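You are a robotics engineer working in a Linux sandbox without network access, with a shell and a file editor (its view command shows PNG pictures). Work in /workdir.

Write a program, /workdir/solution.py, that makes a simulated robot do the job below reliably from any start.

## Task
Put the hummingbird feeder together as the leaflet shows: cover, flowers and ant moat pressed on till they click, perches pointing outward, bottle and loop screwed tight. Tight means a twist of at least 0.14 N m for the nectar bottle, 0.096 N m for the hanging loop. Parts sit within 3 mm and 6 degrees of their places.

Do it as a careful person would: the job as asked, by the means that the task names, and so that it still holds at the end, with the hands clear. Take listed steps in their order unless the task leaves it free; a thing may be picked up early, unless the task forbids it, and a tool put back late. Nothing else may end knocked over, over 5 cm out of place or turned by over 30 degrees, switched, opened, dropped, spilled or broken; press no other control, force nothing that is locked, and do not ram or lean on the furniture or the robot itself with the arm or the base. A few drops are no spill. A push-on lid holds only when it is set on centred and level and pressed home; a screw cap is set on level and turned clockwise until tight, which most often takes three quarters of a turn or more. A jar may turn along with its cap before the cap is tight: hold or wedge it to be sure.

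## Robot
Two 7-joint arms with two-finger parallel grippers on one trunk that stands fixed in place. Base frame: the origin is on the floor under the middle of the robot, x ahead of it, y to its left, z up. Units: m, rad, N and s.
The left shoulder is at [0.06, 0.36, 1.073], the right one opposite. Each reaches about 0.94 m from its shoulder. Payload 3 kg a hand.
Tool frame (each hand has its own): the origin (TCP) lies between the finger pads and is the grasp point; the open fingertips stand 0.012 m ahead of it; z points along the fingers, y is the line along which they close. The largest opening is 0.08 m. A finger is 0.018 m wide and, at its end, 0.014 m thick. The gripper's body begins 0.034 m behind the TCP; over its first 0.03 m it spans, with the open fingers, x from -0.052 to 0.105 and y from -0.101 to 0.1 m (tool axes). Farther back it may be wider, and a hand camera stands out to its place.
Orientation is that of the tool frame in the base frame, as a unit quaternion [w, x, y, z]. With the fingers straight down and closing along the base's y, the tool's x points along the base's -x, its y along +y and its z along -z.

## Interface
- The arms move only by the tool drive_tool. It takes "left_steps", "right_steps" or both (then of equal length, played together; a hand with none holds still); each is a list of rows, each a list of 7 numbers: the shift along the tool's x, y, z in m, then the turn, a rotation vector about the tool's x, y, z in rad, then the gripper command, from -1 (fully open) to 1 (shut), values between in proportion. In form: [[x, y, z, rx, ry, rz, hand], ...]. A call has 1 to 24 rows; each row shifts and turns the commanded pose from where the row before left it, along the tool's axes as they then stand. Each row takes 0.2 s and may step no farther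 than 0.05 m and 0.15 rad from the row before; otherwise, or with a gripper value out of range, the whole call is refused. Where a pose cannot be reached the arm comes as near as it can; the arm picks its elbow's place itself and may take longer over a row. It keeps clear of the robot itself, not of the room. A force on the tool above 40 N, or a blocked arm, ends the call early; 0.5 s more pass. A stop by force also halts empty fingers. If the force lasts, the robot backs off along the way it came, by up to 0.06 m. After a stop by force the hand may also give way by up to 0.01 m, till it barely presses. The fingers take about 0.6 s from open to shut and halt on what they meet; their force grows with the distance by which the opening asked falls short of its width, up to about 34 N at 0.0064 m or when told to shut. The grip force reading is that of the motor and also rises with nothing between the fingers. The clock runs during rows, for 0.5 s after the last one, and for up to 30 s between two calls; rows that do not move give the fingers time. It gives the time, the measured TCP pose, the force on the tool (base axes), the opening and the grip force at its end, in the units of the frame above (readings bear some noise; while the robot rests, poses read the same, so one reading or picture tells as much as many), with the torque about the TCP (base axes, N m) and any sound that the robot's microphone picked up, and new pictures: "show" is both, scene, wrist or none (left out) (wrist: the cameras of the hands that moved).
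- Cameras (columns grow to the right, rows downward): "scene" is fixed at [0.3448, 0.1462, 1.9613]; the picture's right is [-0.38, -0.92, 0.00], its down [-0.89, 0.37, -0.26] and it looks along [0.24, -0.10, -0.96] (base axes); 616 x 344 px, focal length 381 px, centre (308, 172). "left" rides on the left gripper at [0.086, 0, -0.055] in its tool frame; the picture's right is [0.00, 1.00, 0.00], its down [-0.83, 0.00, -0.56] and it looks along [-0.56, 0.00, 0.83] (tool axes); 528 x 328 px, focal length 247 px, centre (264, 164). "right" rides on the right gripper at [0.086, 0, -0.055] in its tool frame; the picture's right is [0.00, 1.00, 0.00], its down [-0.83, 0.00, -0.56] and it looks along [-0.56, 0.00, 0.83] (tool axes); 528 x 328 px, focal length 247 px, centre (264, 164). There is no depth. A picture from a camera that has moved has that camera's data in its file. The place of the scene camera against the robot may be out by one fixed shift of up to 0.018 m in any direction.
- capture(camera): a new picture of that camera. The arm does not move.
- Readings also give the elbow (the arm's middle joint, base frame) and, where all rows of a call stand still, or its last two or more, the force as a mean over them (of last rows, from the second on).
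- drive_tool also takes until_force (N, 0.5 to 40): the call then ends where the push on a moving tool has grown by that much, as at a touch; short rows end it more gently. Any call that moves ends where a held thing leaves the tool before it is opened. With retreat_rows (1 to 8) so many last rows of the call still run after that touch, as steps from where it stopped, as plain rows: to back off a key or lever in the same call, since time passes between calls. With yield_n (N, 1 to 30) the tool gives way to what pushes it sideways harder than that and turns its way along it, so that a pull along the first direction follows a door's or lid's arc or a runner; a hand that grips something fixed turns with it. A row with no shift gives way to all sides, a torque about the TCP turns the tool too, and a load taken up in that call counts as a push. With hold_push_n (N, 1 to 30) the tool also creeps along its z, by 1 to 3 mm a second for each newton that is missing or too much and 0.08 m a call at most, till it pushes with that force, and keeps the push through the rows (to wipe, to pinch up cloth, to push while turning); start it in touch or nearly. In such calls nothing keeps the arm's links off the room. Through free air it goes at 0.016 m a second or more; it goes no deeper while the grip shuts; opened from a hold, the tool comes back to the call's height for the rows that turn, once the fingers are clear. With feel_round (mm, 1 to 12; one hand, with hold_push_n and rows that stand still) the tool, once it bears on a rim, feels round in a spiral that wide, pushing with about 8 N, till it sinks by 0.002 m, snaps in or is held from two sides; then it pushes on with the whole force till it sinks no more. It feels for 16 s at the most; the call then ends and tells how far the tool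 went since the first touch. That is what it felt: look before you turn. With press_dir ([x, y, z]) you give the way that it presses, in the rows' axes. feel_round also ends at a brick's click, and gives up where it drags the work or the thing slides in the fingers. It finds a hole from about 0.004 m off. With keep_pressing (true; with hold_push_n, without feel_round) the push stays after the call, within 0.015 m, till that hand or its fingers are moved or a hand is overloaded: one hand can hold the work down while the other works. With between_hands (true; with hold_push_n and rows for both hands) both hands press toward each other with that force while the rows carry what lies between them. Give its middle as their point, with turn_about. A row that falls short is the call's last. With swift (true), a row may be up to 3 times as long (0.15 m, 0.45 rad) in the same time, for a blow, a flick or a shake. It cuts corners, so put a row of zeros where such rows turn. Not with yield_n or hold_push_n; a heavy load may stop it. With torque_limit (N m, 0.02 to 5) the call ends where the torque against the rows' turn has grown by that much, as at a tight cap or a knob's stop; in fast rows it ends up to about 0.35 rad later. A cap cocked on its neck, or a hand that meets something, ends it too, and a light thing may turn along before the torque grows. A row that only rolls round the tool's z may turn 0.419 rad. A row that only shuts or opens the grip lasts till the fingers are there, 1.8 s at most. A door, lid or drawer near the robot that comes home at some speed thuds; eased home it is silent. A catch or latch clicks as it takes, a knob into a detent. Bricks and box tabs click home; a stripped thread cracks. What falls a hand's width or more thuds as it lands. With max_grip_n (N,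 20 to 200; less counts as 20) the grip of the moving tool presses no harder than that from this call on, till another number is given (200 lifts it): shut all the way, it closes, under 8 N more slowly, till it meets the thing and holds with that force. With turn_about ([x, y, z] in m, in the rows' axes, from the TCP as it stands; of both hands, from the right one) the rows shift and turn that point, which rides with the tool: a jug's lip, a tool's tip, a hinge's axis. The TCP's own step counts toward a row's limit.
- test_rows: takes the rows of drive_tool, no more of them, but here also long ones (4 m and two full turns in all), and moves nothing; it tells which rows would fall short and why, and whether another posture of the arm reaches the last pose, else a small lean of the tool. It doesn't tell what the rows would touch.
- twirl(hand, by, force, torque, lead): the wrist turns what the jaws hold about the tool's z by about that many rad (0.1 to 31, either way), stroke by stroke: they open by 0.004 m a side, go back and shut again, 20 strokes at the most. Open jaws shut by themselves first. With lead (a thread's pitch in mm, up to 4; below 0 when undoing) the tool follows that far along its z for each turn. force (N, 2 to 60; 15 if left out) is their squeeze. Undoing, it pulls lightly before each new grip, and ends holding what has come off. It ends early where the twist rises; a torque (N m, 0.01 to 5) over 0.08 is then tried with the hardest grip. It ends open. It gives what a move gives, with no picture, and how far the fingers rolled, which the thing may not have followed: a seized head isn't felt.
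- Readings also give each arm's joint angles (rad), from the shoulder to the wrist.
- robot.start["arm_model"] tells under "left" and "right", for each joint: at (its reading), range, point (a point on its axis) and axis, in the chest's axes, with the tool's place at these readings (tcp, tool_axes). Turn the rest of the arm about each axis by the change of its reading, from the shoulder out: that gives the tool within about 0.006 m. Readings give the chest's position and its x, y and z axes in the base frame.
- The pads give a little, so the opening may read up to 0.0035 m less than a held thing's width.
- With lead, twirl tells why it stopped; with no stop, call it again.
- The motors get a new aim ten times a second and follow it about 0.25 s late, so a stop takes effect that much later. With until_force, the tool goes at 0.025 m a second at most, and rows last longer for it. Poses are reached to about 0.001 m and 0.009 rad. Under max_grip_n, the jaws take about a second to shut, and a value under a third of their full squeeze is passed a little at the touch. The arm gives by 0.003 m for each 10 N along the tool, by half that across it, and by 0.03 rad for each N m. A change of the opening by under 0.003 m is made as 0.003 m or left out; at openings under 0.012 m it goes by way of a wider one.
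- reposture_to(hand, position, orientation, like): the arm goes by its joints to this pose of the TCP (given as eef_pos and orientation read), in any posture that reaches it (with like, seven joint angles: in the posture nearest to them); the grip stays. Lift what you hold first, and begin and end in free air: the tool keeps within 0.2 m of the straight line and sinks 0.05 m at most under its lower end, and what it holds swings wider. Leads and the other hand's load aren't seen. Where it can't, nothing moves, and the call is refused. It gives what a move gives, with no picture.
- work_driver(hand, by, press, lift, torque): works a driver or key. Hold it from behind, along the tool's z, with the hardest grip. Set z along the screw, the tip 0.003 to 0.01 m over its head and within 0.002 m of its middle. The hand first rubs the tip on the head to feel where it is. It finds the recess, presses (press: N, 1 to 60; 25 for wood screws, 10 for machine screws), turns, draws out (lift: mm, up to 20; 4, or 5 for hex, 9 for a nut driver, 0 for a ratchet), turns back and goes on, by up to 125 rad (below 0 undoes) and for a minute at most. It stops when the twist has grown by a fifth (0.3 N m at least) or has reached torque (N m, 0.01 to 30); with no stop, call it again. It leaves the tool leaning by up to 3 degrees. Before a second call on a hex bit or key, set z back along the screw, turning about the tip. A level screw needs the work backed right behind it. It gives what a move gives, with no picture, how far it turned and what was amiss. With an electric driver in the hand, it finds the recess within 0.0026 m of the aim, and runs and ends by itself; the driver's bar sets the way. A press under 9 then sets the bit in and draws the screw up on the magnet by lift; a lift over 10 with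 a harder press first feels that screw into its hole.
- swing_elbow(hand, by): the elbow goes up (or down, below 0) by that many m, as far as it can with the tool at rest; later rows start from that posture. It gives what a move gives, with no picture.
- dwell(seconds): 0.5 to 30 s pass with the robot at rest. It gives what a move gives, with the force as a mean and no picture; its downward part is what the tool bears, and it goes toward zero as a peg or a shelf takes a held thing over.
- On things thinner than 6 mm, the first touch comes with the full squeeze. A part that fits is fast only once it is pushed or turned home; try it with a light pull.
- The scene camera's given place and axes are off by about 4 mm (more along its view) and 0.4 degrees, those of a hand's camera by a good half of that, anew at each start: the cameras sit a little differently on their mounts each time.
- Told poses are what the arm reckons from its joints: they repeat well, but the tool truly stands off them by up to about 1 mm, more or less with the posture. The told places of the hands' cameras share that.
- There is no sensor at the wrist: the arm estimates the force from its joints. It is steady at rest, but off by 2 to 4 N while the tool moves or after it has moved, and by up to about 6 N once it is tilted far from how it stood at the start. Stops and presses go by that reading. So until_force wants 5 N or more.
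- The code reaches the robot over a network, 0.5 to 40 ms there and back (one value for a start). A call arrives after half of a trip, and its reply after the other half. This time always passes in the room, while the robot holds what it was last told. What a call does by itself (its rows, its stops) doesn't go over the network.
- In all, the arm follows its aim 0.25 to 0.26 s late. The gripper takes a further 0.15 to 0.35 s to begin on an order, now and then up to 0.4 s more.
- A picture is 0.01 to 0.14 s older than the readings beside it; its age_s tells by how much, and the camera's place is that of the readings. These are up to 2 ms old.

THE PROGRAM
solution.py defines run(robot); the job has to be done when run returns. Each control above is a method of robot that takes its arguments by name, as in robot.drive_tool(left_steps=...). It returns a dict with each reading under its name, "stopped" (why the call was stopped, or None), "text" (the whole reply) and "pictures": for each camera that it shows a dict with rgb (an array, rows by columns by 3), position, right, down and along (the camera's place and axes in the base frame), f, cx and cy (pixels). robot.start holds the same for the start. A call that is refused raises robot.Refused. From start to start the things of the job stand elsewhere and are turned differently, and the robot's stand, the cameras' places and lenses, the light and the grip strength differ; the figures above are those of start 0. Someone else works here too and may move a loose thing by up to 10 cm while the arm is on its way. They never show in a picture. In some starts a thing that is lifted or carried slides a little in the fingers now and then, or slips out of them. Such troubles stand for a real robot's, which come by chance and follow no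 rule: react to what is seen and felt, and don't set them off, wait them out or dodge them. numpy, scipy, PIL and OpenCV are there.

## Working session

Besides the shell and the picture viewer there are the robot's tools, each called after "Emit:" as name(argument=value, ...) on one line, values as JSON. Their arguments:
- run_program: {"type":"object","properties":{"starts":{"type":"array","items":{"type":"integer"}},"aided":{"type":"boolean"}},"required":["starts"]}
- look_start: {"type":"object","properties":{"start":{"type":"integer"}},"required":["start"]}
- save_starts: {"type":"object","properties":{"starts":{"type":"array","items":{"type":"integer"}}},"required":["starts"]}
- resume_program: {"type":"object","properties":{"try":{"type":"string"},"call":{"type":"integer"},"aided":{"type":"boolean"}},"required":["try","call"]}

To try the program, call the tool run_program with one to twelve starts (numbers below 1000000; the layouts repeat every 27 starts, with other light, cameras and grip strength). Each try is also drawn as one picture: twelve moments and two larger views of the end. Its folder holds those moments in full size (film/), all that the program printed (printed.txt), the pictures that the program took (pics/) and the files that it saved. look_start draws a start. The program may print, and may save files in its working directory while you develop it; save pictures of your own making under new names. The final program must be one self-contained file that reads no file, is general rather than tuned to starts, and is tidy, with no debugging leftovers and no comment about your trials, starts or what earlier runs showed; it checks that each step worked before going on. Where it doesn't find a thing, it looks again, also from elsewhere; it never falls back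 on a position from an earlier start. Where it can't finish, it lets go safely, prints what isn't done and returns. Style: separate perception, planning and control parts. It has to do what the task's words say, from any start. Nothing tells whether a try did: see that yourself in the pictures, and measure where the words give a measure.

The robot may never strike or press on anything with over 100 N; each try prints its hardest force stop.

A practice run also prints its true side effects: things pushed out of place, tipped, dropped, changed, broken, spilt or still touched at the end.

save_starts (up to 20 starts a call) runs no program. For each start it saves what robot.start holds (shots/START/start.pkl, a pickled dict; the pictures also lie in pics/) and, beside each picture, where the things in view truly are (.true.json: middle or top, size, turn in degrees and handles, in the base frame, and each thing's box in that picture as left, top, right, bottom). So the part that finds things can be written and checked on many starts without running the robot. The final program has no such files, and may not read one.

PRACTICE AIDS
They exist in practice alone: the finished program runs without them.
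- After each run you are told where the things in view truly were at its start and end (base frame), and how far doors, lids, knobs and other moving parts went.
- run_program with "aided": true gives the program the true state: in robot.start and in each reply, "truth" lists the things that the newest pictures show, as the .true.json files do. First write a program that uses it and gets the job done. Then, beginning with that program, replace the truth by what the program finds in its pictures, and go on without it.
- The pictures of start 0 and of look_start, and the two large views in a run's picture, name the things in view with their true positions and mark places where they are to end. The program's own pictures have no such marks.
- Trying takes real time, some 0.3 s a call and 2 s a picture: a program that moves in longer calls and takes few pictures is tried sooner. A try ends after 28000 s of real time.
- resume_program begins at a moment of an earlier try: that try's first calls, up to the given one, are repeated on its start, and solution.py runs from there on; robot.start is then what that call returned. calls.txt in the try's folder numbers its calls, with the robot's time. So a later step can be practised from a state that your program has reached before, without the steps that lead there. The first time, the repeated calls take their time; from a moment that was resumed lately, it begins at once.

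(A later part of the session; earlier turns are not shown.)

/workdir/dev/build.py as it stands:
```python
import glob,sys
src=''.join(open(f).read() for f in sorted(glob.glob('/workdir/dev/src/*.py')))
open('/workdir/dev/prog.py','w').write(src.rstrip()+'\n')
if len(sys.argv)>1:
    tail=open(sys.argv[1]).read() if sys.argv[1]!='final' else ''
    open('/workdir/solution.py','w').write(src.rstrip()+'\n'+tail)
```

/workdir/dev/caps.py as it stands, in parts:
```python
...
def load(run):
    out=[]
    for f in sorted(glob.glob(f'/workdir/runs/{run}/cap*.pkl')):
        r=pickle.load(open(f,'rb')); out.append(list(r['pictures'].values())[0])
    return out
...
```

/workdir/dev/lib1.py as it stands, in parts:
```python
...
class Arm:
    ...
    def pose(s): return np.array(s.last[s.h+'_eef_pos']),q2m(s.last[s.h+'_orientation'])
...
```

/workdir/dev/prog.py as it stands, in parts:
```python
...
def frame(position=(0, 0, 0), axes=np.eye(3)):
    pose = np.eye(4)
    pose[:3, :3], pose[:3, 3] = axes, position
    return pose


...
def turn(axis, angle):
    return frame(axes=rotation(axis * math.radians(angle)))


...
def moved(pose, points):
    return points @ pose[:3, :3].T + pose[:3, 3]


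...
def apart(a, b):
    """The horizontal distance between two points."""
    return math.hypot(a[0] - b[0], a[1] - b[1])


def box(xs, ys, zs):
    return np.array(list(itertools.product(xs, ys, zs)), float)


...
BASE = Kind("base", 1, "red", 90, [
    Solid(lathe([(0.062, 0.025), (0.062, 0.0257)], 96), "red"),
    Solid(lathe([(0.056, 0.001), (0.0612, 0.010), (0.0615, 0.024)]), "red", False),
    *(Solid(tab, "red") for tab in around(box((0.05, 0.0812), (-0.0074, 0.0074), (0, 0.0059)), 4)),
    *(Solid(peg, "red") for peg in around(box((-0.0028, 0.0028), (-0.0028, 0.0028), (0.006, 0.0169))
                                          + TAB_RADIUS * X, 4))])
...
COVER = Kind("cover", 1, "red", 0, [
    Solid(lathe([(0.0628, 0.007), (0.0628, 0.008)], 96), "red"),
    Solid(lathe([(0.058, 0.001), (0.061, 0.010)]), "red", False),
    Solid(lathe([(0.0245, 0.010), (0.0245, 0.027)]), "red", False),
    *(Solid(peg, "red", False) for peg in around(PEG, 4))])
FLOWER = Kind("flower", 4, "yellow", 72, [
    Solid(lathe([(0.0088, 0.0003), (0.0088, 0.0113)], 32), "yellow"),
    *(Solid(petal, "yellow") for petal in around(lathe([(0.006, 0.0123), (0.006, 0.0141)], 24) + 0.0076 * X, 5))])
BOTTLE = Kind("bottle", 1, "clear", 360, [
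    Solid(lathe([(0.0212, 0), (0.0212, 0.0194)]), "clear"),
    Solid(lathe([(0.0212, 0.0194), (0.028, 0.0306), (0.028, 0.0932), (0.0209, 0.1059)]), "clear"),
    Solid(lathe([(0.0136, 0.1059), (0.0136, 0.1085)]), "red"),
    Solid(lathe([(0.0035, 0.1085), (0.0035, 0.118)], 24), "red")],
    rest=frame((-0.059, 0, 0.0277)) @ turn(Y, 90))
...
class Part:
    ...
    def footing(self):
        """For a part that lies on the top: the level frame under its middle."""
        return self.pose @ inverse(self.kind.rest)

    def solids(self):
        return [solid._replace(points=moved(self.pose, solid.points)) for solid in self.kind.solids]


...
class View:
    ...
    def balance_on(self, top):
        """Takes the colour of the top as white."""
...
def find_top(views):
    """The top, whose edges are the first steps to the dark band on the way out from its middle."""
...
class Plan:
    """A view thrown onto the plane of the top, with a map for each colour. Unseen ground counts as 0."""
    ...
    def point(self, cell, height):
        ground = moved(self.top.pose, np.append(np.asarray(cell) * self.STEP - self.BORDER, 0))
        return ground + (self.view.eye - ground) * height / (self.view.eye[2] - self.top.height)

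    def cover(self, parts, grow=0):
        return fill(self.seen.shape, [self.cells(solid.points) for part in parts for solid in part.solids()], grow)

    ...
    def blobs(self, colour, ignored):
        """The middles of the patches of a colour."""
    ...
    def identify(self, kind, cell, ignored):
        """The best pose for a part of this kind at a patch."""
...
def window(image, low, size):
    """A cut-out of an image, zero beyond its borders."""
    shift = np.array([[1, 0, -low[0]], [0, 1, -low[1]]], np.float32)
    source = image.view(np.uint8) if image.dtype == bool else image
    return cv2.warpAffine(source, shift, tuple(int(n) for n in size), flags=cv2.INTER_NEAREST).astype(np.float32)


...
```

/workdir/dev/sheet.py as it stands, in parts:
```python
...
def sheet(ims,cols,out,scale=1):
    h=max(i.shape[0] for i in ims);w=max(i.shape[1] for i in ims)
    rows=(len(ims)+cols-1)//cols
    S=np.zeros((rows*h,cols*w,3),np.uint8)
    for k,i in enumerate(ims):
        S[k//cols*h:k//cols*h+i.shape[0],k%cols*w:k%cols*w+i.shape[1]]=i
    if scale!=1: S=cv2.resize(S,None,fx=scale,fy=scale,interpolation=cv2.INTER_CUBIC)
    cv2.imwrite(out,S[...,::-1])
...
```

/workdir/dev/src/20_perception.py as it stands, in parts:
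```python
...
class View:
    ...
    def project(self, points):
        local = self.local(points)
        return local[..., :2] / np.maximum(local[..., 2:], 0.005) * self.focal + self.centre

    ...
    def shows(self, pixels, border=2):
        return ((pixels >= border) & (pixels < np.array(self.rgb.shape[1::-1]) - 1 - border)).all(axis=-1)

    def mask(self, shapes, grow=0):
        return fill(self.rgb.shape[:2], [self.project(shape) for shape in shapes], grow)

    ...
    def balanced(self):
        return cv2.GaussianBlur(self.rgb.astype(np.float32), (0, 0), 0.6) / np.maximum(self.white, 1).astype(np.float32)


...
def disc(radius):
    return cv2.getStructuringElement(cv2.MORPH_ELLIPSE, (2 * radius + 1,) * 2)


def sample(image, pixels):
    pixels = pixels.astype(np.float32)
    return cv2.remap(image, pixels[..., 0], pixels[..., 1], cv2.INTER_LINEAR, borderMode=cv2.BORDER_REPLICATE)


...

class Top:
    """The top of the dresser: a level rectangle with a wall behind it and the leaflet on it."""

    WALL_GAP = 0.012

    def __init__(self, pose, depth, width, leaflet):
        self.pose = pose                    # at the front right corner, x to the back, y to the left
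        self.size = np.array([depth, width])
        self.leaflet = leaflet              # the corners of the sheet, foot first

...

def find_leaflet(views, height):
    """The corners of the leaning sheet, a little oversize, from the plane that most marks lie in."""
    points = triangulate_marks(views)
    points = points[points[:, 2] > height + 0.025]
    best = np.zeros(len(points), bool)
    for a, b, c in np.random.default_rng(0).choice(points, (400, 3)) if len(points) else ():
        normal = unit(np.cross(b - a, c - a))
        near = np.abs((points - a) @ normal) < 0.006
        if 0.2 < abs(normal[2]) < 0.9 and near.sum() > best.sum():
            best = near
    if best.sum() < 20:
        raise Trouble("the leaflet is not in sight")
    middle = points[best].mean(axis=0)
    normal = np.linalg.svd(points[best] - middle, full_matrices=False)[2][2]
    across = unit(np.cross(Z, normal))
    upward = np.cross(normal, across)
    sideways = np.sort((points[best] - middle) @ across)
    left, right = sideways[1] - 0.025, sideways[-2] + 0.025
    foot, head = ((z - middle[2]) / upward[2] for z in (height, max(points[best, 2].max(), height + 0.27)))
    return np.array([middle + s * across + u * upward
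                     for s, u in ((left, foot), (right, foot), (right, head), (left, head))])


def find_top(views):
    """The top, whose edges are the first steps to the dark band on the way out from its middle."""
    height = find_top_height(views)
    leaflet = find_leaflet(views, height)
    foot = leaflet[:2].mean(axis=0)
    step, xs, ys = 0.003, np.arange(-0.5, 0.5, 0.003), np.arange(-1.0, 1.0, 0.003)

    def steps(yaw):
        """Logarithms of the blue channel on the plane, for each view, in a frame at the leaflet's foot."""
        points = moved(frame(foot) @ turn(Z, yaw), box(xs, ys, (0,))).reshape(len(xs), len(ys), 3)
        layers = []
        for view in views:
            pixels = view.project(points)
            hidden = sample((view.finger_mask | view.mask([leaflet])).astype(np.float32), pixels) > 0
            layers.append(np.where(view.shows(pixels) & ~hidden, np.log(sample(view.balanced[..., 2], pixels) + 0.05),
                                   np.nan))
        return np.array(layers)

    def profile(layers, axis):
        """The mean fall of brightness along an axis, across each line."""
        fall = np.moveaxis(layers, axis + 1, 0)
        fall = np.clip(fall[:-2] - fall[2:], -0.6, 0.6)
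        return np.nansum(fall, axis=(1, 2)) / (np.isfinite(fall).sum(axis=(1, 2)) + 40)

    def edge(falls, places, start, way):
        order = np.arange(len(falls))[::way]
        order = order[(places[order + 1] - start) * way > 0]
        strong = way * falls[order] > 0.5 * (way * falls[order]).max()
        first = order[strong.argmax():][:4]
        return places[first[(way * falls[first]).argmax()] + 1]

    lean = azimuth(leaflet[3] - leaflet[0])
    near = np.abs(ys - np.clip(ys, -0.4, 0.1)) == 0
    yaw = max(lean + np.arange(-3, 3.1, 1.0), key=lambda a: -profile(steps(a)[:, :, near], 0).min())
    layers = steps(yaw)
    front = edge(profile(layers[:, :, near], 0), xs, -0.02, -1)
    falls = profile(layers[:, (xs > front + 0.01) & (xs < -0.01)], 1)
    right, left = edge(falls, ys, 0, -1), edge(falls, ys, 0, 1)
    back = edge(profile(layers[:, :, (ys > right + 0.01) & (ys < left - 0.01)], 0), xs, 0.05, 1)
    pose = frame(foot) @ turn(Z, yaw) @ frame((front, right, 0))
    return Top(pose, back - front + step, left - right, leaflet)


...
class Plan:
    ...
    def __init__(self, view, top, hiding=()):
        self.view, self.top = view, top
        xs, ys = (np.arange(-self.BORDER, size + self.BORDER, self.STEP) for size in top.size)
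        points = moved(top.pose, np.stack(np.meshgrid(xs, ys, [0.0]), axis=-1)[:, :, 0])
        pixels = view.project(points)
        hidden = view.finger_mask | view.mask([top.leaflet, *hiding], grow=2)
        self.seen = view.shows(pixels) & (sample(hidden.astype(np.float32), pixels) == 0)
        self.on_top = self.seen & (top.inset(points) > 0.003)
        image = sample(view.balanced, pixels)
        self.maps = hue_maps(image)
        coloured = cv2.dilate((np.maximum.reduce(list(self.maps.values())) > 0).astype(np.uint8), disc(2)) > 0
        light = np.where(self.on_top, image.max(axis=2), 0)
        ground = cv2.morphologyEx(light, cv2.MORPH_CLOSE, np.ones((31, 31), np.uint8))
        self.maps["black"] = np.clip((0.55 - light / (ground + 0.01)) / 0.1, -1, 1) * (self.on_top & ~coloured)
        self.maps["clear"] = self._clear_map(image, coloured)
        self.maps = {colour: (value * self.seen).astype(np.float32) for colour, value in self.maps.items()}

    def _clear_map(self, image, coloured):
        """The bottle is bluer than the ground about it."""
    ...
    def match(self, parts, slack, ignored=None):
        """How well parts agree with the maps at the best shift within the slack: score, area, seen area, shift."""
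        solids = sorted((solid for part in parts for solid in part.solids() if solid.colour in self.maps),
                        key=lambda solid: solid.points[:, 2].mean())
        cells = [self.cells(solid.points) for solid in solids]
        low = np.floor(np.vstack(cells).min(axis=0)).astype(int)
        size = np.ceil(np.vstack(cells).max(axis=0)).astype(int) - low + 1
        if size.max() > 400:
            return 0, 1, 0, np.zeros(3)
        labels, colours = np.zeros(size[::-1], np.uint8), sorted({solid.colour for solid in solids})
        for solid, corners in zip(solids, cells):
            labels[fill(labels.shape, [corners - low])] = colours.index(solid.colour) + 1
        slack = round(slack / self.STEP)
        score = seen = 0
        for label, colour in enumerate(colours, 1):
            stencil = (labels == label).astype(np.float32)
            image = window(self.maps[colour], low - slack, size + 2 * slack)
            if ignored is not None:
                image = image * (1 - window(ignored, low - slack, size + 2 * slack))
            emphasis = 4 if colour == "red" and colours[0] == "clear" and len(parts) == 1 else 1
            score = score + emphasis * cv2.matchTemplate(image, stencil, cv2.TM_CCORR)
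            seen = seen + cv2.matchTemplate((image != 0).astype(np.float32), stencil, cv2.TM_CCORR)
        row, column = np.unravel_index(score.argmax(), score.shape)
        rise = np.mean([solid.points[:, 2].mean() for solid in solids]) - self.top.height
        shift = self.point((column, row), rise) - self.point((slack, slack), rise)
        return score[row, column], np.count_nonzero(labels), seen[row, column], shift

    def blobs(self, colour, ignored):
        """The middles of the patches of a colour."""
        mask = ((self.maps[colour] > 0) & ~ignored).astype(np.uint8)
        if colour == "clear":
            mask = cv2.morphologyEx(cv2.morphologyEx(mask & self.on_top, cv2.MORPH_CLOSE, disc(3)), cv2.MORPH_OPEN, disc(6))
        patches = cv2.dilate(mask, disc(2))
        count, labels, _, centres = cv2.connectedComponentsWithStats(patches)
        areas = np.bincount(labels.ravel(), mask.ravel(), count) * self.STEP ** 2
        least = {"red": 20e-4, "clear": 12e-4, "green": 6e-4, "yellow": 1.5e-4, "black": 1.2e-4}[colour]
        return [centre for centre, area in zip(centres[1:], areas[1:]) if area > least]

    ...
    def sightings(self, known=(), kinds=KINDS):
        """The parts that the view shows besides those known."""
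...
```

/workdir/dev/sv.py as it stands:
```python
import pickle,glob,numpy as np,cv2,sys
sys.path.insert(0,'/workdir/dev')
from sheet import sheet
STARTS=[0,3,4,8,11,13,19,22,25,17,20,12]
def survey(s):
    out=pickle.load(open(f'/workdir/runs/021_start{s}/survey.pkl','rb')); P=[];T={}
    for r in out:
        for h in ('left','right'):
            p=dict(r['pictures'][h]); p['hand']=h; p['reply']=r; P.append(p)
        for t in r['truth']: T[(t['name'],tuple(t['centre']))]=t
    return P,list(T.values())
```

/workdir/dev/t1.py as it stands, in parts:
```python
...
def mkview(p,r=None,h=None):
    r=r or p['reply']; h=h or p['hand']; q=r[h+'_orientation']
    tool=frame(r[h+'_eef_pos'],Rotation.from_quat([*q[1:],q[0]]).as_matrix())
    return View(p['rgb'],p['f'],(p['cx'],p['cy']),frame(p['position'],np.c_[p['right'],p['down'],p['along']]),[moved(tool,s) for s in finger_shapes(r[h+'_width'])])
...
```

```bash
cd /workdir && sed -i 's/if k is BOTTLE or k is LOOP: yaw-=90/if k is BOTTLE: yaw+=180\n    if k is LOOP: yaw-=90/' dev/t1.py && python dev/build.py && time python dev/t1.py
```

```text
0 h 0.8860 yaw 0.1 corner [-0.306 -0.685] size [0.42  0.909] leaf [-0.094 -0.235 -0.102  0.2    0.051  0.202] 1.7s
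     61 base:MISSING bot:5,-2 cov:212,0 flo:2,-31 flo:2,-31 flo:3,35 flo:5,2 loo:5,162 moa:3,0 per:2,-1 per:2,1 per:3,2 per:3,5 3.6s
3 h 0.8840 yaw 0.3 corner [-0.304 -0.686] size [0.423 0.906] leaf [-0.088 -0.613 -0.106  0.223  0.05   0.226] 1.5s
     50 base:MISSING bot:414,-75 cov:6,0 flo:10,28 flo:2,3 flo:5,32 flo:8,9 loo:8,-155 moa:5,0 per:1,-1 per:3,-2 per:5,1 per:7,-1 2.9s
4 h 0.8880 yaw 0.6 corner [-0.304 -0.685] size [0.42  0.906] leaf [-0.099 -0.245 -0.104  0.201  0.052  0.203] 1.8s
     64 bas:4,0 bot:11,-180 cov:2,0 flo:3,-17 flo:3,18 flo:4,-4 flo:4,24 loo:2,0 moa:2,0 per:3,6 per:5,-2 per:5,0 per:5,1 3.7s
8 h 0.8860 yaw -0.5 corner [-0.311 -0.679] size [0.42 0.9 ] leaf [-0.101 -0.208 -0.097  0.216  0.06   0.214] 1.7s
     58 bas:1,-2 bot:379,-96 cov:1,0 flo:2,16 flo:2,23 flo:2,9 flo:3,-20 loo:2,2 moa:2,0 per:1,-1 per:2,-3 per:3,1 per:3,1 3.8s
11 h 0.8860 yaw -0.4 corner [-0.31  -0.681] size [0.42 0.9 ] leaf [-0.104 -0.233 -0.101  0.197  0.054  0.195] 1.8s
     71 base:MISSING bot:15,-171 cov:3,0 flo:3,-29 flo:3,11 flo:3,16 flo:5,-33 loo:2,17 moa:1,0 per:1,3 per:3,2 per:4,-2 per:4,-4 4.1s
13 h 0.8820 yaw -0.2 corner [-0.309 -0.683] size [0.426 0.909] leaf [-0.1    0.226 -0.101 -0.212  0.055 -0.213] 1.7s
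     64 base:MISSING bot:14,-178 cov:253,0 flo:1,-11 flo:11,-29 flo:4,-18 flo:4,30 loo:6,0 moa:2,0 per:3,-4 per:3,2 per:4,0 per:4,3 3.7s
19 h 0.8840 yaw 0.2 corner [-0.307 -0.681] size [0.417 0.9  ] leaf [-0.099 -0.216 -0.101  0.22   0.055  0.22 ] 1.6s
     60 base:MISSING bot:2,1 cov:3,0 flo:1,-16 flo:1,3 flo:2,-13 flo:3,-14 loo:4,0 moa:2,0 per:2,-1 per:2,-3 per:2,0 per:3,1 3.1s
22 h 0.8860 yaw -0.5 corner [-0.309 -0.66 ] size [0.417 0.9  ] leaf [-0.094  0.224 -0.116 -0.616  0.041 -0.62 ] 1.5s
     52 base:MISSING bot:172,71 cov:2,0 flo:1,0 flo:2,11 flo:3,-7 flo:3,6 loo:1,-2 moa:3,0 per:2,-3 per:2,3 per:2,3 per:289,-75 2.7s
25 h 0.8860 yaw -0.6 corner [-0.312 -0.677] size [0.417 0.9  ] leaf [-0.097 -0.211 -0.1    0.222  0.054  0.223] 1.6s
     69 base:MISSING bot:2,-1 cov:264,0 flo:1,-10 flo:1,-12 flo:1,-19 flo:3,-23 loo:3,6 moa:1,0 per:1,-1 per:1,-3 per:2,-3 per:4,-5 4.0s
17 h 0.8860 yaw 0.7 corner [-0.302 -0.659] size [0.414 0.894] leaf [-0.097  0.221 -0.099 -0.207  0.054 -0.208] 1.9s
     59 base:MISSING bot:4,0 cov:4,0 flo:1,-13 flo:1,8 flo:2,-35 flo:80,-31 loo:8,144 moa:4,0 per:1,1 per:2,-1 per:3,2 per:4,4 3.7s
20 h 0.8880 yaw -0.3 corner [-0.309 -0.678] size [0.411 0.897] leaf [-0.101 -0.212 -0.099  0.219  0.057  0.218] 1.7s
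     60 base:MISSING bot:3,2 cov:4,0 flo:11,-32 flo:2,-15 flo:2,15 flo:6,2 loo:3,1 moa:5,0 per:1,-3 per:2,2 per:3,-2 per:5,-2 3.5s
12 h 0.8860 yaw -0.0 corner [-0.305 -0.689] size [0.42  0.909] leaf [-0.098  0.222 -0.099 -0.212  0.056 -0.212] 1.7s
     62 bas:6,-1 bot:10,-179 cov:2,0 flo:1,-9 flo:1,18 flo:2,5 flo:3,14 loo:3,2 moa:4,0 per:1,3 per:2,-0 per:2,-1 per:5,-4 3.3s
real	1m2.764s
user	1m13.257s
sys	0m2.140s
```

```bash
cd /workdir && cat > dev/t3.py <<'E'
from t1 import *
ims=[]
for s in (0,3,19):
    P,T=survey(s); V=[mkview(p) for p in P]; top=find_top(V)
    c=np.array([t for t in T if 'base' in t['name']][0]['centre'])
    for v in V:
        v.balance_on(top); pl=Plan(v,top); ig=np.zeros_like(pl.seen)
        for cell in pl.blobs('red',ig):
            if apart(pl.point(cell,0.015),c)<0.05:
                r=[pl.identify(k,cell,ig) for k in (BASE,COVER)]
                print(s,[(int(a),round(float(b.quality),2),round(apart(b.pose[:3,3],c),3)) for a,b in r])
                lo=(cell-70).astype(int); m=window(pl.maps['red'],lo,(140,140)); im=cv2.cvtColor(((m+1)*127).astype(np.uint8),cv2.COLOR_GRAY2RGB)
                im=cv2.resize(im,None,fx=2,fy=2,interpolation=cv2.INTER_NEAREST)
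                for (a,b),col in zip(r,((255,0,0),(0,200,0))):
                    mk=cv2.resize(window(pl.cover([Part(b.kind,b.pose)]),lo,(140,140)).astype(np.uint8),None,fx=2,fy=2,interpolation=cv2.INTER_NEAREST)
                    cv2.drawContours(im,cv2.findContours(mk,cv2.RETR_LIST,cv2.CHAIN_APPROX_NONE)[0],-1,col,1)
                ims.append(im)
sheet(ims[:15],5,'/workdir/dev/a.png',1)
E
cd dev && python t3.py
```

```text
0 [(5238, 0.68, 0.006), (5659, 0.95, 0.019)]
0 [(6340, 0.76, 0.002), (6060, 0.99, 0.022)]
0 [(5501, 0.73, 0.005), (5786, 0.97, 0.017)]
0 [(3503, 0.88, 0.004), (3306, 0.96, 0.009)]
0 [(5671, 0.82, 0.002), (5814, 0.99, 0.008)]
0 [(4395, 0.62, 0.001), (4841, 0.82, 0.01)]
19 [(5467, 0.77, 0.002), (5690, 0.96, 0.007)]
19 [(5760, 0.78, 0.001), (5876, 0.99, 0.013)]
19 [(1132, 0.32, 0.007), (1079, 0.37, 0.013)]
19 [(600, 0.18, 0.011), (599, 0.2, 0.014)]
```

View /workdir/dev/a.png

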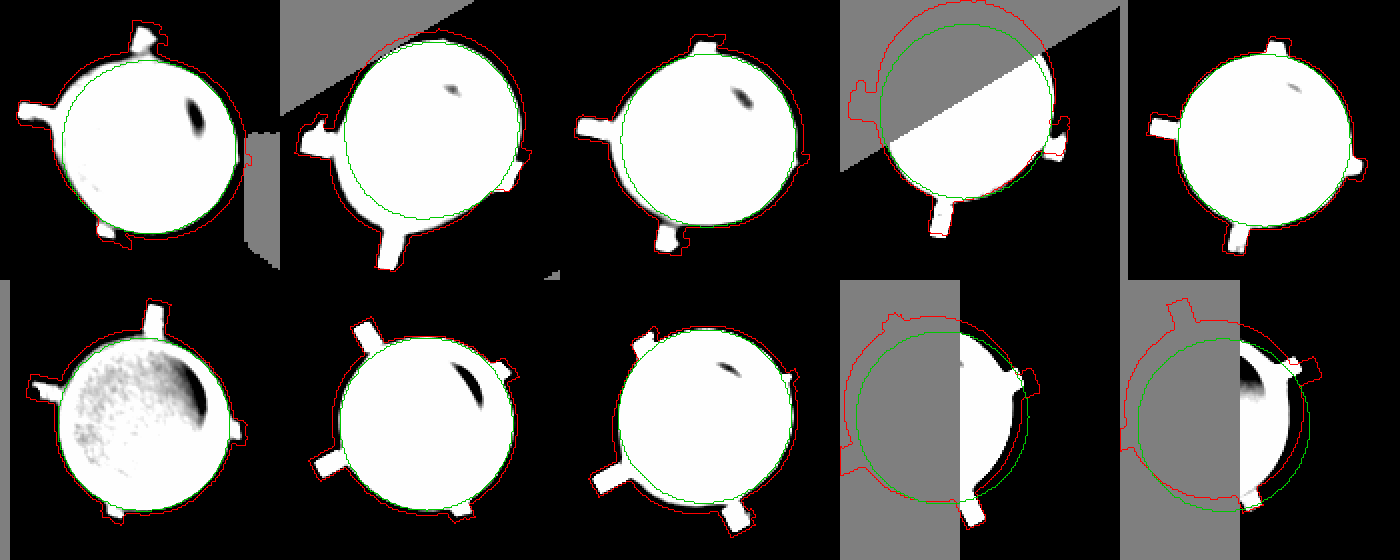

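```bash
cd /workdir && python - <<'E'
f='dev/src/20_perception.py'; s=open(f).read()
s=s.replace('''    sideways = np.sort((points[best] - middle) @ across)
    left, right = sideways[1] - 0.025, sideways[-2] + 0.025
''','''    sideways = np.sort((points[best] - middle) @ across)
    sideways = max(np.split(sideways, np.flatnonzero(np.diff(sideways) > 0.07) + 1), key=len)
    left, right = sideways[0] - 0.025, sideways[-1] + 0.025
''')
s=s.replace('''        self.maps["clear"] = self._clear_map(image, coloured)
''','''        self.maps["clear"] = self._clear_map(image, coloured)
        self.maps["red"] = cv2.dilate(self.maps["red"], np.ones((3, 3), np.uint8))
''')
s=s.replace('''        solids = sorted((solid for part in parts for solid in part.solids() if solid.colour in self.maps),
                        key=lambda solid: solid.points[:, 2].mean())
''','''        solids = [solid for part in parts for solid in part.solids() if solid.colour in self.maps]
        solids.sort(key=lambda solid: solid.points.mean(axis=0) @ (Z + 0.02 * (self.view.eye - parts[0].position)))
''')
s=s.replace('''            mask = cv2.morphologyEx(cv2.morphologyEx(mask & self.on_top, cv2.MORPH_CLOSE, disc(3)), cv2.MORPH_OPEN, disc(6))
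''','''            mask = cv2.morphologyEx(cv2.morphologyEx(mask, cv2.MORPH_CLOSE, disc(3)), cv2.MORPH_OPEN, disc(6))
''')
open(f,'w').write(s)
E
python dev/build.py && cd dev && time python t1.py
```

```text
0 h 0.8860 yaw 0.1 corner [-0.306 -0.685] size [0.42  0.906] leaf [-0.094 -0.235 -0.103  0.231  0.05   0.234] 2.0s
     64 bas:2,2 bot:16,178 cov:4,0 flo:2,-7 flo:3,-8 flo:3,1 flo:3,31 loo:4,157 moa:3,0 per:1,1 per:1,2 per:2,-1 per:3,0 4.3s
3 h 0.8840 yaw 0.3 corner [-0.301 -0.687] size [0.42  0.906] leaf [-0.096 -0.226 -0.106  0.223  0.05   0.226] 1.9s
     65 bas:5,-1 bot:6,0 cov:7,0 flo:10,22 flo:2,-15 flo:5,34 flo:6,-15 loo:5,-5 moa:5,0 per:2,-1 per:3,-2 per:5,1 per:7,-1 4.2s
4 h 0.8880 yaw 0.6 corner [-0.304 -0.686] size [0.42  0.909] leaf [-0.1   -0.149 -0.104  0.223  0.052  0.225] 1.8s
     68 bas:4,0 bot:3,0 cov:3,0 flo:4,-2 flo:4,-29 flo:4,24 flo:5,-22 loo:2,0 moa:2,0 per:3,0 per:3,6 per:5,-2 per:5,1 4.7s
8 h 0.8860 yaw -0.5 corner [-0.311 -0.679] size [0.42 0.9 ] leaf [-0.101 -0.209 -0.097  0.223  0.06   0.221] 2.0s
     59 bas:0,1 bot:379,-96 cov:2,0 flo:2,16 flo:2,23 flo:2,9 flo:3,-20 loo:2,2 moa:2,0 per:1,-1 per:2,-3 per:3,1 per:3,1 4.7s
11 h 0.8860 yaw -0.4 corner [-0.31  -0.681] size [0.42 0.9 ] leaf [-0.104 -0.233 -0.101  0.197  0.054  0.195] 2.0s
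     70 bas:2,0 bot:1,-1 cov:3,0 flo:3,-29 flo:3,11 flo:3,16 flo:5,-33 loo:2,17 moa:1,0 per:1,3 per:3,2 per:4,-2 per:4,-4 4.8s
13 h 0.8820 yaw -0.2 corner [-0.309 -0.684] size [0.426 0.909] leaf [-0.1    0.227 -0.102 -0.244  0.055 -0.245] 2.0s
     62 bas:3,-1 bot:7,2 cov:1,0 flo:250,-3 flo:3,-19 flo:4,-14 flo:4,-30 loo:6,5 moa:2,0 per:3,-4 per:4,0 per:4,2 per:4,3 4.3s
19 h 0.8840 yaw 0.2 corner [-0.307 -0.68 ] size [0.417 0.9  ] leaf [-0.099 -0.221 -0.101  0.22   0.055  0.221] 1.9s
     62 bas:1,0 bot:2,1 cov:4,0 flo:2,-16 flo:2,-5 flo:2,3 flo:3,-4 loo:4,5 moa:2,0 per:2,-1 per:2,-3 per:2,0 per:3,1 3.9s
22 h 0.8860 yaw -0.5 corner [-0.308 -0.659] size [0.417 0.9  ] leaf [-0.094  0.224 -0.105 -0.213  0.052 -0.217] 1.8s
     69 bas:3,-0 bot:3,1 cov:2,0 flo:0,-10 flo:1,-29 flo:2,9 flo:3,2 loo:1,-2 moa:3,0 per:1,0 per:2,-2 per:2,-3 per:2,3 4.1s
25 h 0.8860 yaw -0.6 corner [-0.312 -0.676] size [0.417 0.9  ] leaf [-0.097 -0.215 -0.1    0.222  0.054  0.223] 1.9s
     69 bas:2,-0 bot:1,-1 cov:0,0 flo:1,-12 flo:1,-35 flo:1,2 flo:3,-21 loo:3,6 moa:1,0 per:1,-1 per:1,-3 per:1,0 per:1,2 4.2s
17 h 0.8860 yaw 0.7 corner [-0.302 -0.66 ] size [0.414 0.897] leaf [-0.097  0.222 -0.099 -0.209  0.054 -0.21 ] 1.6s
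     55 bas:3,1 bot:3,0 cov:5,0 flo:1,0 flo:142,-17 flo:4,-31 flo:81,33 loo:9,144 moa:3,0 per:2,4 per:2,6 per:4,-3 per:4,4 3.0s
20 h 0.8880 yaw -0.3 corner [-0.309 -0.677] size [0.411 0.894] leaf [-0.101 -0.217 -0.099  0.219  0.057  0.218] 1.7s
     59 bas:2,0 bot:8,2 cov:6,0 flo:12,-28 flo:2,-17 flo:2,28 flo:3,1 loo:3,1 moa:5,0 per:1,-3 per:3,-2 per:3,2 per:5,-2 3.4s
12 h 0.8860 yaw -0.0 corner [-0.305 -0.689] size [0.42  0.909] leaf [-0.098  0.222 -0.099 -0.212  0.056 -0.212] 1.8s
     61 bas:7,-1 bot:5,1 cov:2,0 flo:1,-9 flo:1,18 flo:2,9 flo:3,8 loo:3,2 moa:4,0 per:1,3 per:2,-0 per:2,-1 per:5,-4 3.4s
real	1m11.911s
user	1m20.388s
sys	0m2.797s
```

```bash
cd /workdir && python - <<'E'
f='dev/src/20_perception.py'; s=open(f).read()
a=s.index('    sideways = np.sort((points[best] - middle) @ across)'); b=s.index('def find_top(views):')
s=s[:a]+'''    middle = middle + upward * (height - middle[2]) / upward[2]
    sideways, slope = np.arange(-0.45, 0.45, 0.004), LEAFLET_HEIGHT / upward[2]
    points = middle + sideways[:, None, None] * across + np.linspace(0.1, 0.9, 30)[:, None] * slope * upward
    falls = np.abs(fall_profile(brightness(views, points), 0))
    span = round(LEAFLET_WIDTH / 0.004)
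    falls = np.convolve(falls, np.ones(3), "same")
    side = sideways[(falls[:-span] + falls[span:]).argmax() + 1]
    return np.array([middle + (side + s) * across + u * upward for s, u in (
        (-0.008, 0), (LEAFLET_WIDTH + 0.008, 0), (LEAFLET_WIDTH + 0.008, slope), (-0.008, slope))])


'''+s[b:]
s=s.replace('''def find_leaflet(views, height):
    """The corners of the leaning sheet, a little oversize, from the plane that most marks lie in."""
''','''def brightness(views, points, hiding=()):
    """For each view the logarithm of the blue channel at a grid of points; not a number where they are unseen."""
    layers = []
    for view in views:
        pixels = view.project(points)
        hidden = sample((view.finger_mask | view.mask(hiding)).astype(np.float32), pixels) > 0
        layers.append(np.where(view.shows(pixels) & ~hidden, np.log(sample(view.balanced[..., 2], pixels) + 0.05), np.nan))
    return np.array(layers)


def fall_profile(layers, axis):
    """The mean fall of brightness along an axis of the grid, across each of its inner lines."""
    fall = np.moveaxis(layers, axis + 1, 0)
    fall = np.clip(fall[:-2] - fall[2:], -0.6, 0.6)
    return np.nansum(fall, axis=(1, 2)) / (np.isfinite(fall).sum(axis=(1, 2)) + 40)


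def find_leaflet(views, height):
    """The corners of the leaning sheet, a little oversize. It lies in the plane that holds the most marks."""
''')
a=s.index('    def steps(yaw):'); b=s.index('    def edge(falls, places, start, way):')
s=s[:a]+'''    def steps(yaw):
        points = moved(frame(foot) @ turn(Z, yaw), box(xs, ys, (0,)))
        return brightness(views, points.reshape(len(xs), len(ys), 3), [leaflet])

'''+s[b:]
s=s.replace('-profile(steps','-fall_profile(steps').replace('edge(profile(','edge(fall_profile(').replace('falls = profile(','falls = fall_profile(')
s=s.replace('''class Top:
''','''LEAFLET_WIDTH, LEAFLET_HEIGHT = 0.42, 0.27


class Top:
''')
open(f,'w').write(s)
E
python dev/build.py && cd dev && cat > t3.py <<'E'
from t1 import *
for s in STARTS:
    P,T=survey(s); V=[mkview(p) for p in P]; top=find_top(V); L=np.array([t for t in T if 'leaflet' in t['name']][0]['centre'])
    print(s,np.round(top.leaflet[:3,:2]-L[:2],3).ravel())
    if s in (8,13,17):
        S=[]
        for v in V: v.balance_on(top); S+=Plan(v,top).sightings(kinds=(FLOWER,BOTTLE))
        print([(t['name'][-6:],t['centre'][:2]) for t in T if 'flower' in t['name'] or 'bottle' in t['name']])
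        for x in sorted(S,key=lambda x:(x.kind.name,round(x.pose[1,3],1),x.pose[0,3])): print('  ',x.kind.name[:3],np.round(Part(x.kind,x.pose).footing[:2,3],3),round(float(x.quality),2),round(float(x.weight),2),end=';')
        print()
E
python t3.py
```

```text
0 [-0.094 -0.218 -0.102  0.218  0.05   0.221]
3 [-0.096 -0.224 -0.106  0.211  0.05   0.215]
4 [-0.1   -0.219 -0.104  0.217  0.052  0.219]
8 [-0.101 -0.219 -0.097  0.217  0.06   0.215]
[('flower', [0.543, 0.129]), ('flower', [0.508, 0.18]), ('flower', [0.496, 0.328]), ('flower', [0.632, 0.395]), ('bottle', [0.838, -0.412])]
   bot [ 0.836 -0.411] 0.37 0.57;   bot [ 0.836 -0.41 ] 0.82 1.14;   bot [ 0.504 -0.034] 0.78 0.88;   bot [ 0.491 -0.128] 0.23 0.22;   bot [ 0.686 -0.115] 0.45 0.42;   bot [ 0.767 -0.098] 0.84 0.63;   bot [ 0.79  -0.166] 0.43 0.38;   bot [ 0.514 -0.061] 0.71 1.11;   bot [ 0.685 -0.065] 1.02 1.57;   bot [ 0.703 -0.076] 0.86 1.1;   bot [ 0.7 -0.1] 0.29 0.23;   bot [ 0.65 -0.02] 0.77 0.9;   flo [0.54  0.129] 0.21 0.3;   flo [0.545 0.128] 0.42 0.63;   flo [0.507 0.182] 0.36 0.46;   flo [0.51  0.178] 0.22 0.36;   flo [0.511 0.179] 0.31 0.49;   flo [0.498 0.327] 0.34 0.53;   flo [0.634 0.394] 0.31 0.46;
11 [-0.104 -0.22  -0.1    0.216  0.054  0.215]
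13 [-0.1    0.22  -0.101 -0.216  0.055 -0.216]
[('flower', [0.671, 0.024]), ('flower', [0.827, -0.21]), ('flower', [0.649, -0.035]), ('flower', [0.599, 0.084]), ('bottle', [0.933, -0.5])]
   bot [ 0.938 -0.507] 0.93 1.19;   bot [ 0.938 -0.5  ] 0.98 1.39;   bot [ 0.943 -0.499] 0.97 1.24;   bot [ 0.873 -0.37 ] 1.25 0.84;   bot [ 0.892 -0.36 ] 1.02 0.59;   bot [ 0.864 -0.282] 0.72 0.58;   bot [ 0.92  -0.283] 0.86 0.97;   bot [ 0.598 -0.125] 0.53 0.42;   bot [ 0.881 -0.162] 0.29 0.22;   bot [0.884 0.25 ] 0.27 0.2;   flo [ 0.824 -0.199] 0.67 0.51;   flo [ 0.646 -0.032] 0.23 0.35;   flo [ 0.649 -0.031] 0.25 0.39;   flo [0.669 0.027] 0.3 0.42;   flo [0.672 0.029] 0.24 0.36;   flo [0.597 0.087] 0.24 0.34;   flo [0.599 0.088] 0.34 0.5;
19 [-0.099 -0.221 -0.101  0.215  0.055  0.215]
22 [-0.094  0.219 -0.105 -0.217  0.052 -0.221]
25 [-0.097 -0.221 -0.1    0.215  0.054  0.216]
17 [-0.097  0.218 -0.099 -0.218  0.054 -0.219]
[('flower', [0.649, 0.08]), ('flower', [0.692, 0.202]), ('flower', [0.759, 0.247]), ('flower', [0.785, 0.052]), ('bottle', [0.784, -0.552])]
   bot [ 0.785 -0.549] 1.06 1.02;   bot [ 0.787 -0.547] 0.65 0.97;   bot [ 0.785 -0.564] 0.78 0.9;   bot [ 0.667 -0.121] 0.29 0.3;   bot [ 0.735 -0.1  ] 0.88 0.57;   bot [ 0.771 -0.073] 0.88 0.55;   bot [ 0.751 -0.034] 1.09 0.75;   flo [0.647 0.083] 0.29 0.42;   flo [0.649 0.081] 0.28 0.41;   flo [0.692 0.204] 0.27 0.37;
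20 [-0.101 -0.221 -0.099  0.215  0.057  0.215]
12 [-0.098  0.215 -0.099 -0.221  0.056 -0.221]
```

```bash
cd /workdir/dev && cat > t3.py <<'E'
from t1 import *
ims=[]
for s,ks in ((8,(1,3,5,7)),(17,(1,2,3,4))):
    P,T=survey(s); V=[mkview(p) for p in P]; top=find_top(V)
    for k in ks:
        v=V[k]; v.balance_on(top); pl=Plan(v,top)
        m=np.dstack([pl.maps['yellow'],pl.maps['yellow'],pl.maps['clear']]); im=((m+1)*127).astype(np.uint8)
        im[pl.maps['red']>0]=(200,0,0)
        ims.append(np.ascontiguousarray(im[50:-50,50:-50].transpose(1,0,2)[::-1,::-1]))
sheet(ims,2,'/workdir/dev/a.png',1)
E
python t3.py
```

```text
(no output)
```

View /workdir/dev/a.png

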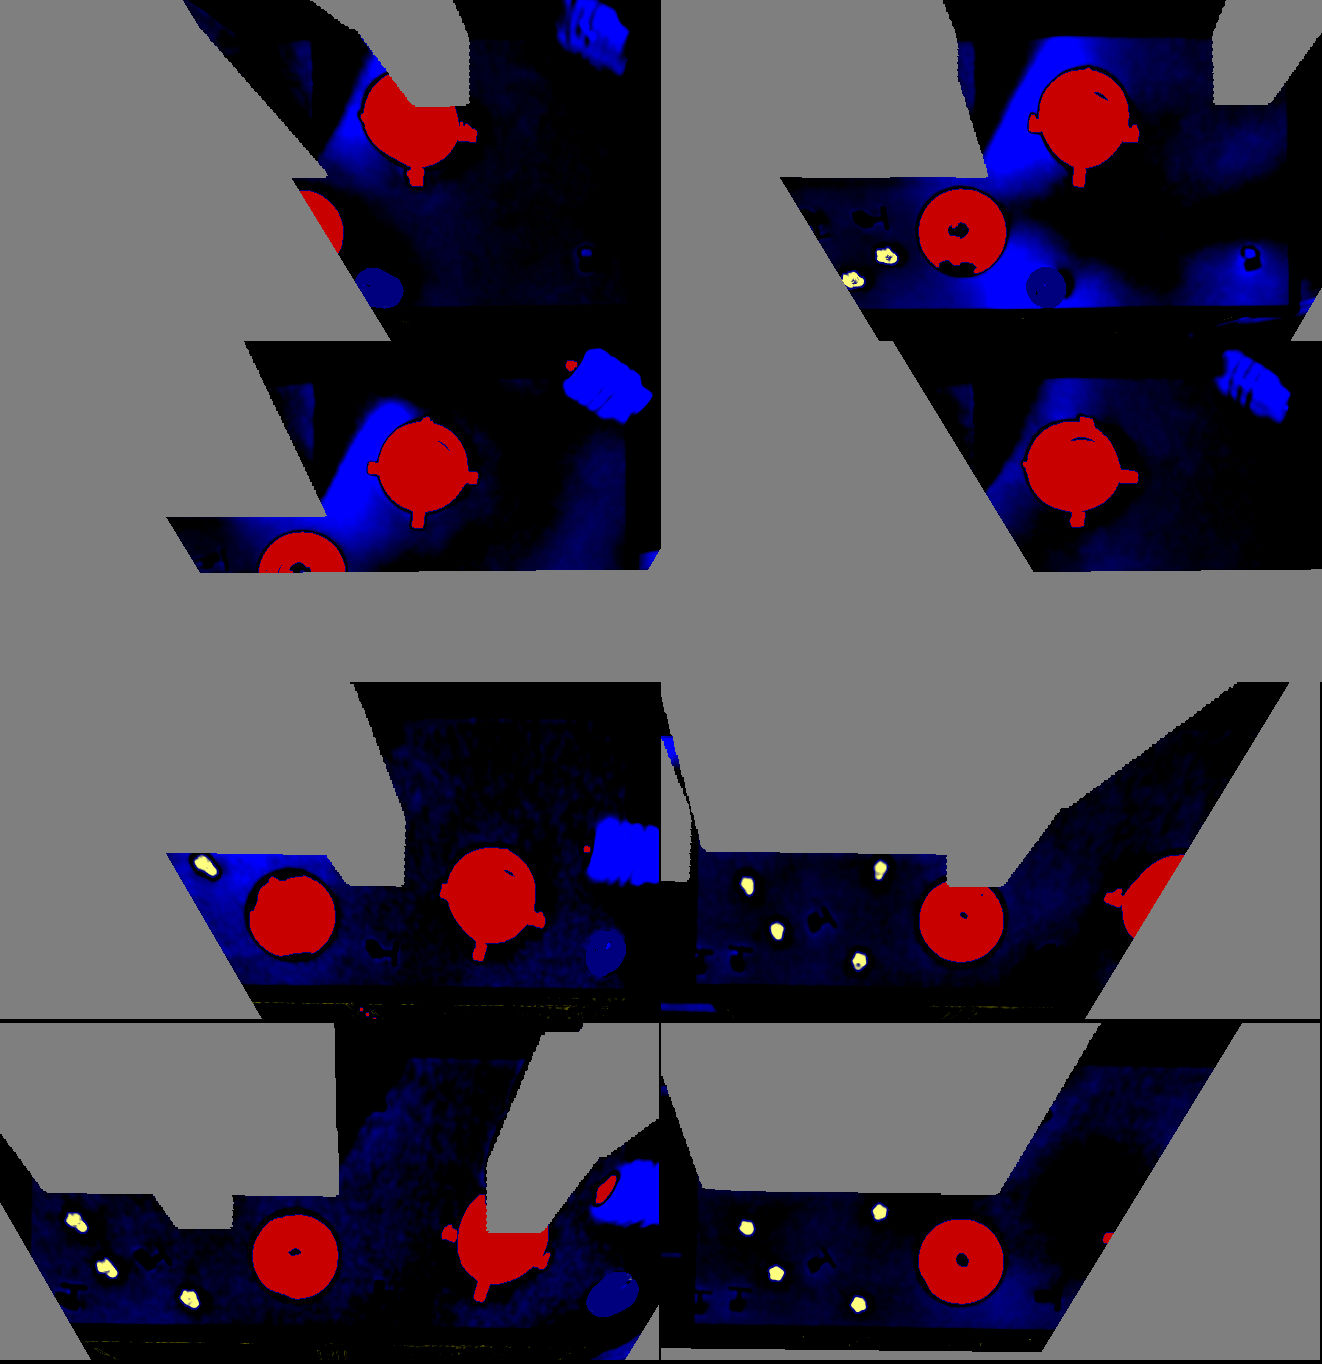

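```bash
cd /workdir/dev && python - <<'E'
import pickle,glob
for run in ('005_start0','006_start0','007_start0','009_start0','010_start0','016_start0','017_start0','018_start0'):
    fs=sorted(glob.glob(f'../runs/{run}/cap*.pkl')); r=pickle.load(open(fs[0],'rb')); print(run,len(fs),list(r.keys()),list(r['pictures']))
E
sed -n '/^def run/,$p' ../runs/006_start0/solution.py; sed -n '/^def run/,$p' ../runs/005_start0/solution.py | head -40; grep -l "base" ../runs/0*/solution.py | head -20
```

```text
005_start0 43 ['stopped', 'text', 'taken', 'truth', 'pictures'] ['right']
006_start0 26 ['stopped', 'text', 'taken', 'truth', 'pictures'] ['right']
007_start0 9 ['stopped', 'text', 'taken', 'truth', 'pictures'] ['right']
009_start0 8 ['stopped', 'text', 'taken', 'truth', 'pictures', 'state'] ['left']
010_start0 4 ['stopped', 'text', 'taken', 'truth', 'pictures', 'state'] ['right']
016_start0 10 ['stopped', 'text', 'taken', 'truth', 'pictures', 'state'] ['right']
017_start0 3 ['stopped', 'text', 'taken', 'truth', 'pictures', 'state'] ['right']
018_start0 6 ['stopped', 'text', 'taken', 'truth', 'pictures', 'state'] ['left']
def run(robot):
    b=Bot(robot)
    def view(h,t,d,yaw,tilt,off=(0,0)):
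        R=Rz(np.radians(yaw))@Ry(np.radians(tilt))@DOWN
        p=np.array(t)-R@(CAM+ALONG*d)+R@np.array([off[0],off[1],0])
        b.go(h,p,R)
        b.drive(h,[[0,0,0,0,0,0,b.grip[h]]]*2)
        print('   after',np.round((b.pose(h)[0]-p)*1000,1))
        b.snap(h)
    t=[0.635,-0.03,0.895]
    b.go('left',[0.55,0.35,1.15],DOWN)
    b.go('right',[0.55,-0.2,1.1],DOWN)
    for a in [(0.16,0,0),(0.25,0,0),(0.35,0,0),(0.25,0,0,(0,-0.15)),(0.25,0,0,(0,0.1)),(0.22,0,0,(-0.08,0)),(0.2,60,0),(0.25,110,0),(0.2,30,25),(0.2,-60,0),(0.2,-100,0)]: view('right',t,*a)
    b.go('right',[0.5,-0.35,1.1],DOWN)
    for a in [(0.16,0,0),(0.25,0,0),(0.35,0,0),(0.25,0,0,(0,0.15)),(0.25,0,0,(0,-0.1)),(0.22,0,0,(-0.08,0)),(0.2,60,0),(0.2,-30,25),(0.2,-60,0),(0.25,-110,0)]: view('left',t,*a)
    b.go('left',[0.5,0.3,1.15],DOWN)
    # fingers over the bare top
    b.go('right',[0.79,-0.2,0.96],DOWN)
    for w in (0.08,0.056,0.03,0.015,0.0):
        g=1-2*w/0.08; b.grip['right']=g
        r=b.drive('right',[[0,0,0,0,0,0,g]]); print(w,r['right_width'],r['right_gripper_force'],r['clock'])
        b.snap('right')
    b.go('right',[0.79,-0.2,0.91],DOWN)
    r=b.drive('right',[[0,0,0.002,0,0,0,1]]*15,until_force=6); print(r['text'])
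    for i in range(4):
        r=b.drive('right',[[0,0,0,0,0,0,1]]*3); print(r['right_eef_pos'],r['right_wrist_force'])
        r=b.drive('right',[[0,0,-0.001,0,0,0,1]]); print(r['right_eef_pos'],r['right_wrist_force'])
    b.go('right',[0.79,-0.2,1.0],DOWN)
    print(robot.test_rows(right_steps=[[-0.3,0,0,0,0,0,1],[0.3,0,0,0,0,3.0,1]]))
def run(robot):
    b=Bot(robot)
    def multi(h,t,d,views):
        for yaw,tilt in views:
            R=Rz(np.radians(yaw))@Ry(np.radians(tilt))@DOWN
            p,R0=b.pose(h)
            b.look(h,t,R,d)
    V=[(-90,0),(-45,0),(0,0),(45,0),(90,0),(0,30),(0,-25)]
    b.go('right',[0.55,-0.3,1.05],DOWN)
    multi('right',[0.675,-0.231,0.895],0.17,V)
    multi('right',[0.717,-0.363,0.895],0.125,[(-90,0),(-45,0),(0,0),(45,0),(90,0),(0,30),(0,-30)])
    b.go('right',[0.7,-0.3,1.0],DOWN)
    multi('right',[0.874,-0.394,0.905],0.16,[(0,-20),(0,-35),(30,-20),(-30,-20)])
    multi('right',[0.894,-0.263,0.913],0.18,[(0,-20),(0,-35),(-45,-20),(45,-20)])
    b.go('right',[0.65,-0.2,1.05],DOWN)
    multi('right',[0.635,-0.03,0.895],0.16,V)
    b.go('right',[0.55,-0.35,1.1],DOWN)
    b.go('left',[0.55,0.15,1.0],DOWN)
    multi('left',[0.603,0.113,0.893],0.115,[(-90,0),(-45,0),(0,0),(45,0),(90,0),(0,30),(0,-30)])
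    multi('left',[0.652,0.221,0.893],0.115,[(-90,0),(-45,0),(0,0),(45,0),(90,0),(0,30),(0,-30)])
    b.go('left',[0.55,0.3,1.15],DOWN)
../runs/007_start0/solution.py
../runs/008_start0/solution.py
../runs/009_start0/solution.py
../runs/010_start0/solution.py
../runs/011_start0/solution.py
../runs/012_start0/solution.py
../runs/013_start0/solution.py
../runs/014_start0/solution.py
../runs/015_start0/solution.py
../runs/019_start0/solution.py
../runs/020_start0/solution.py
```

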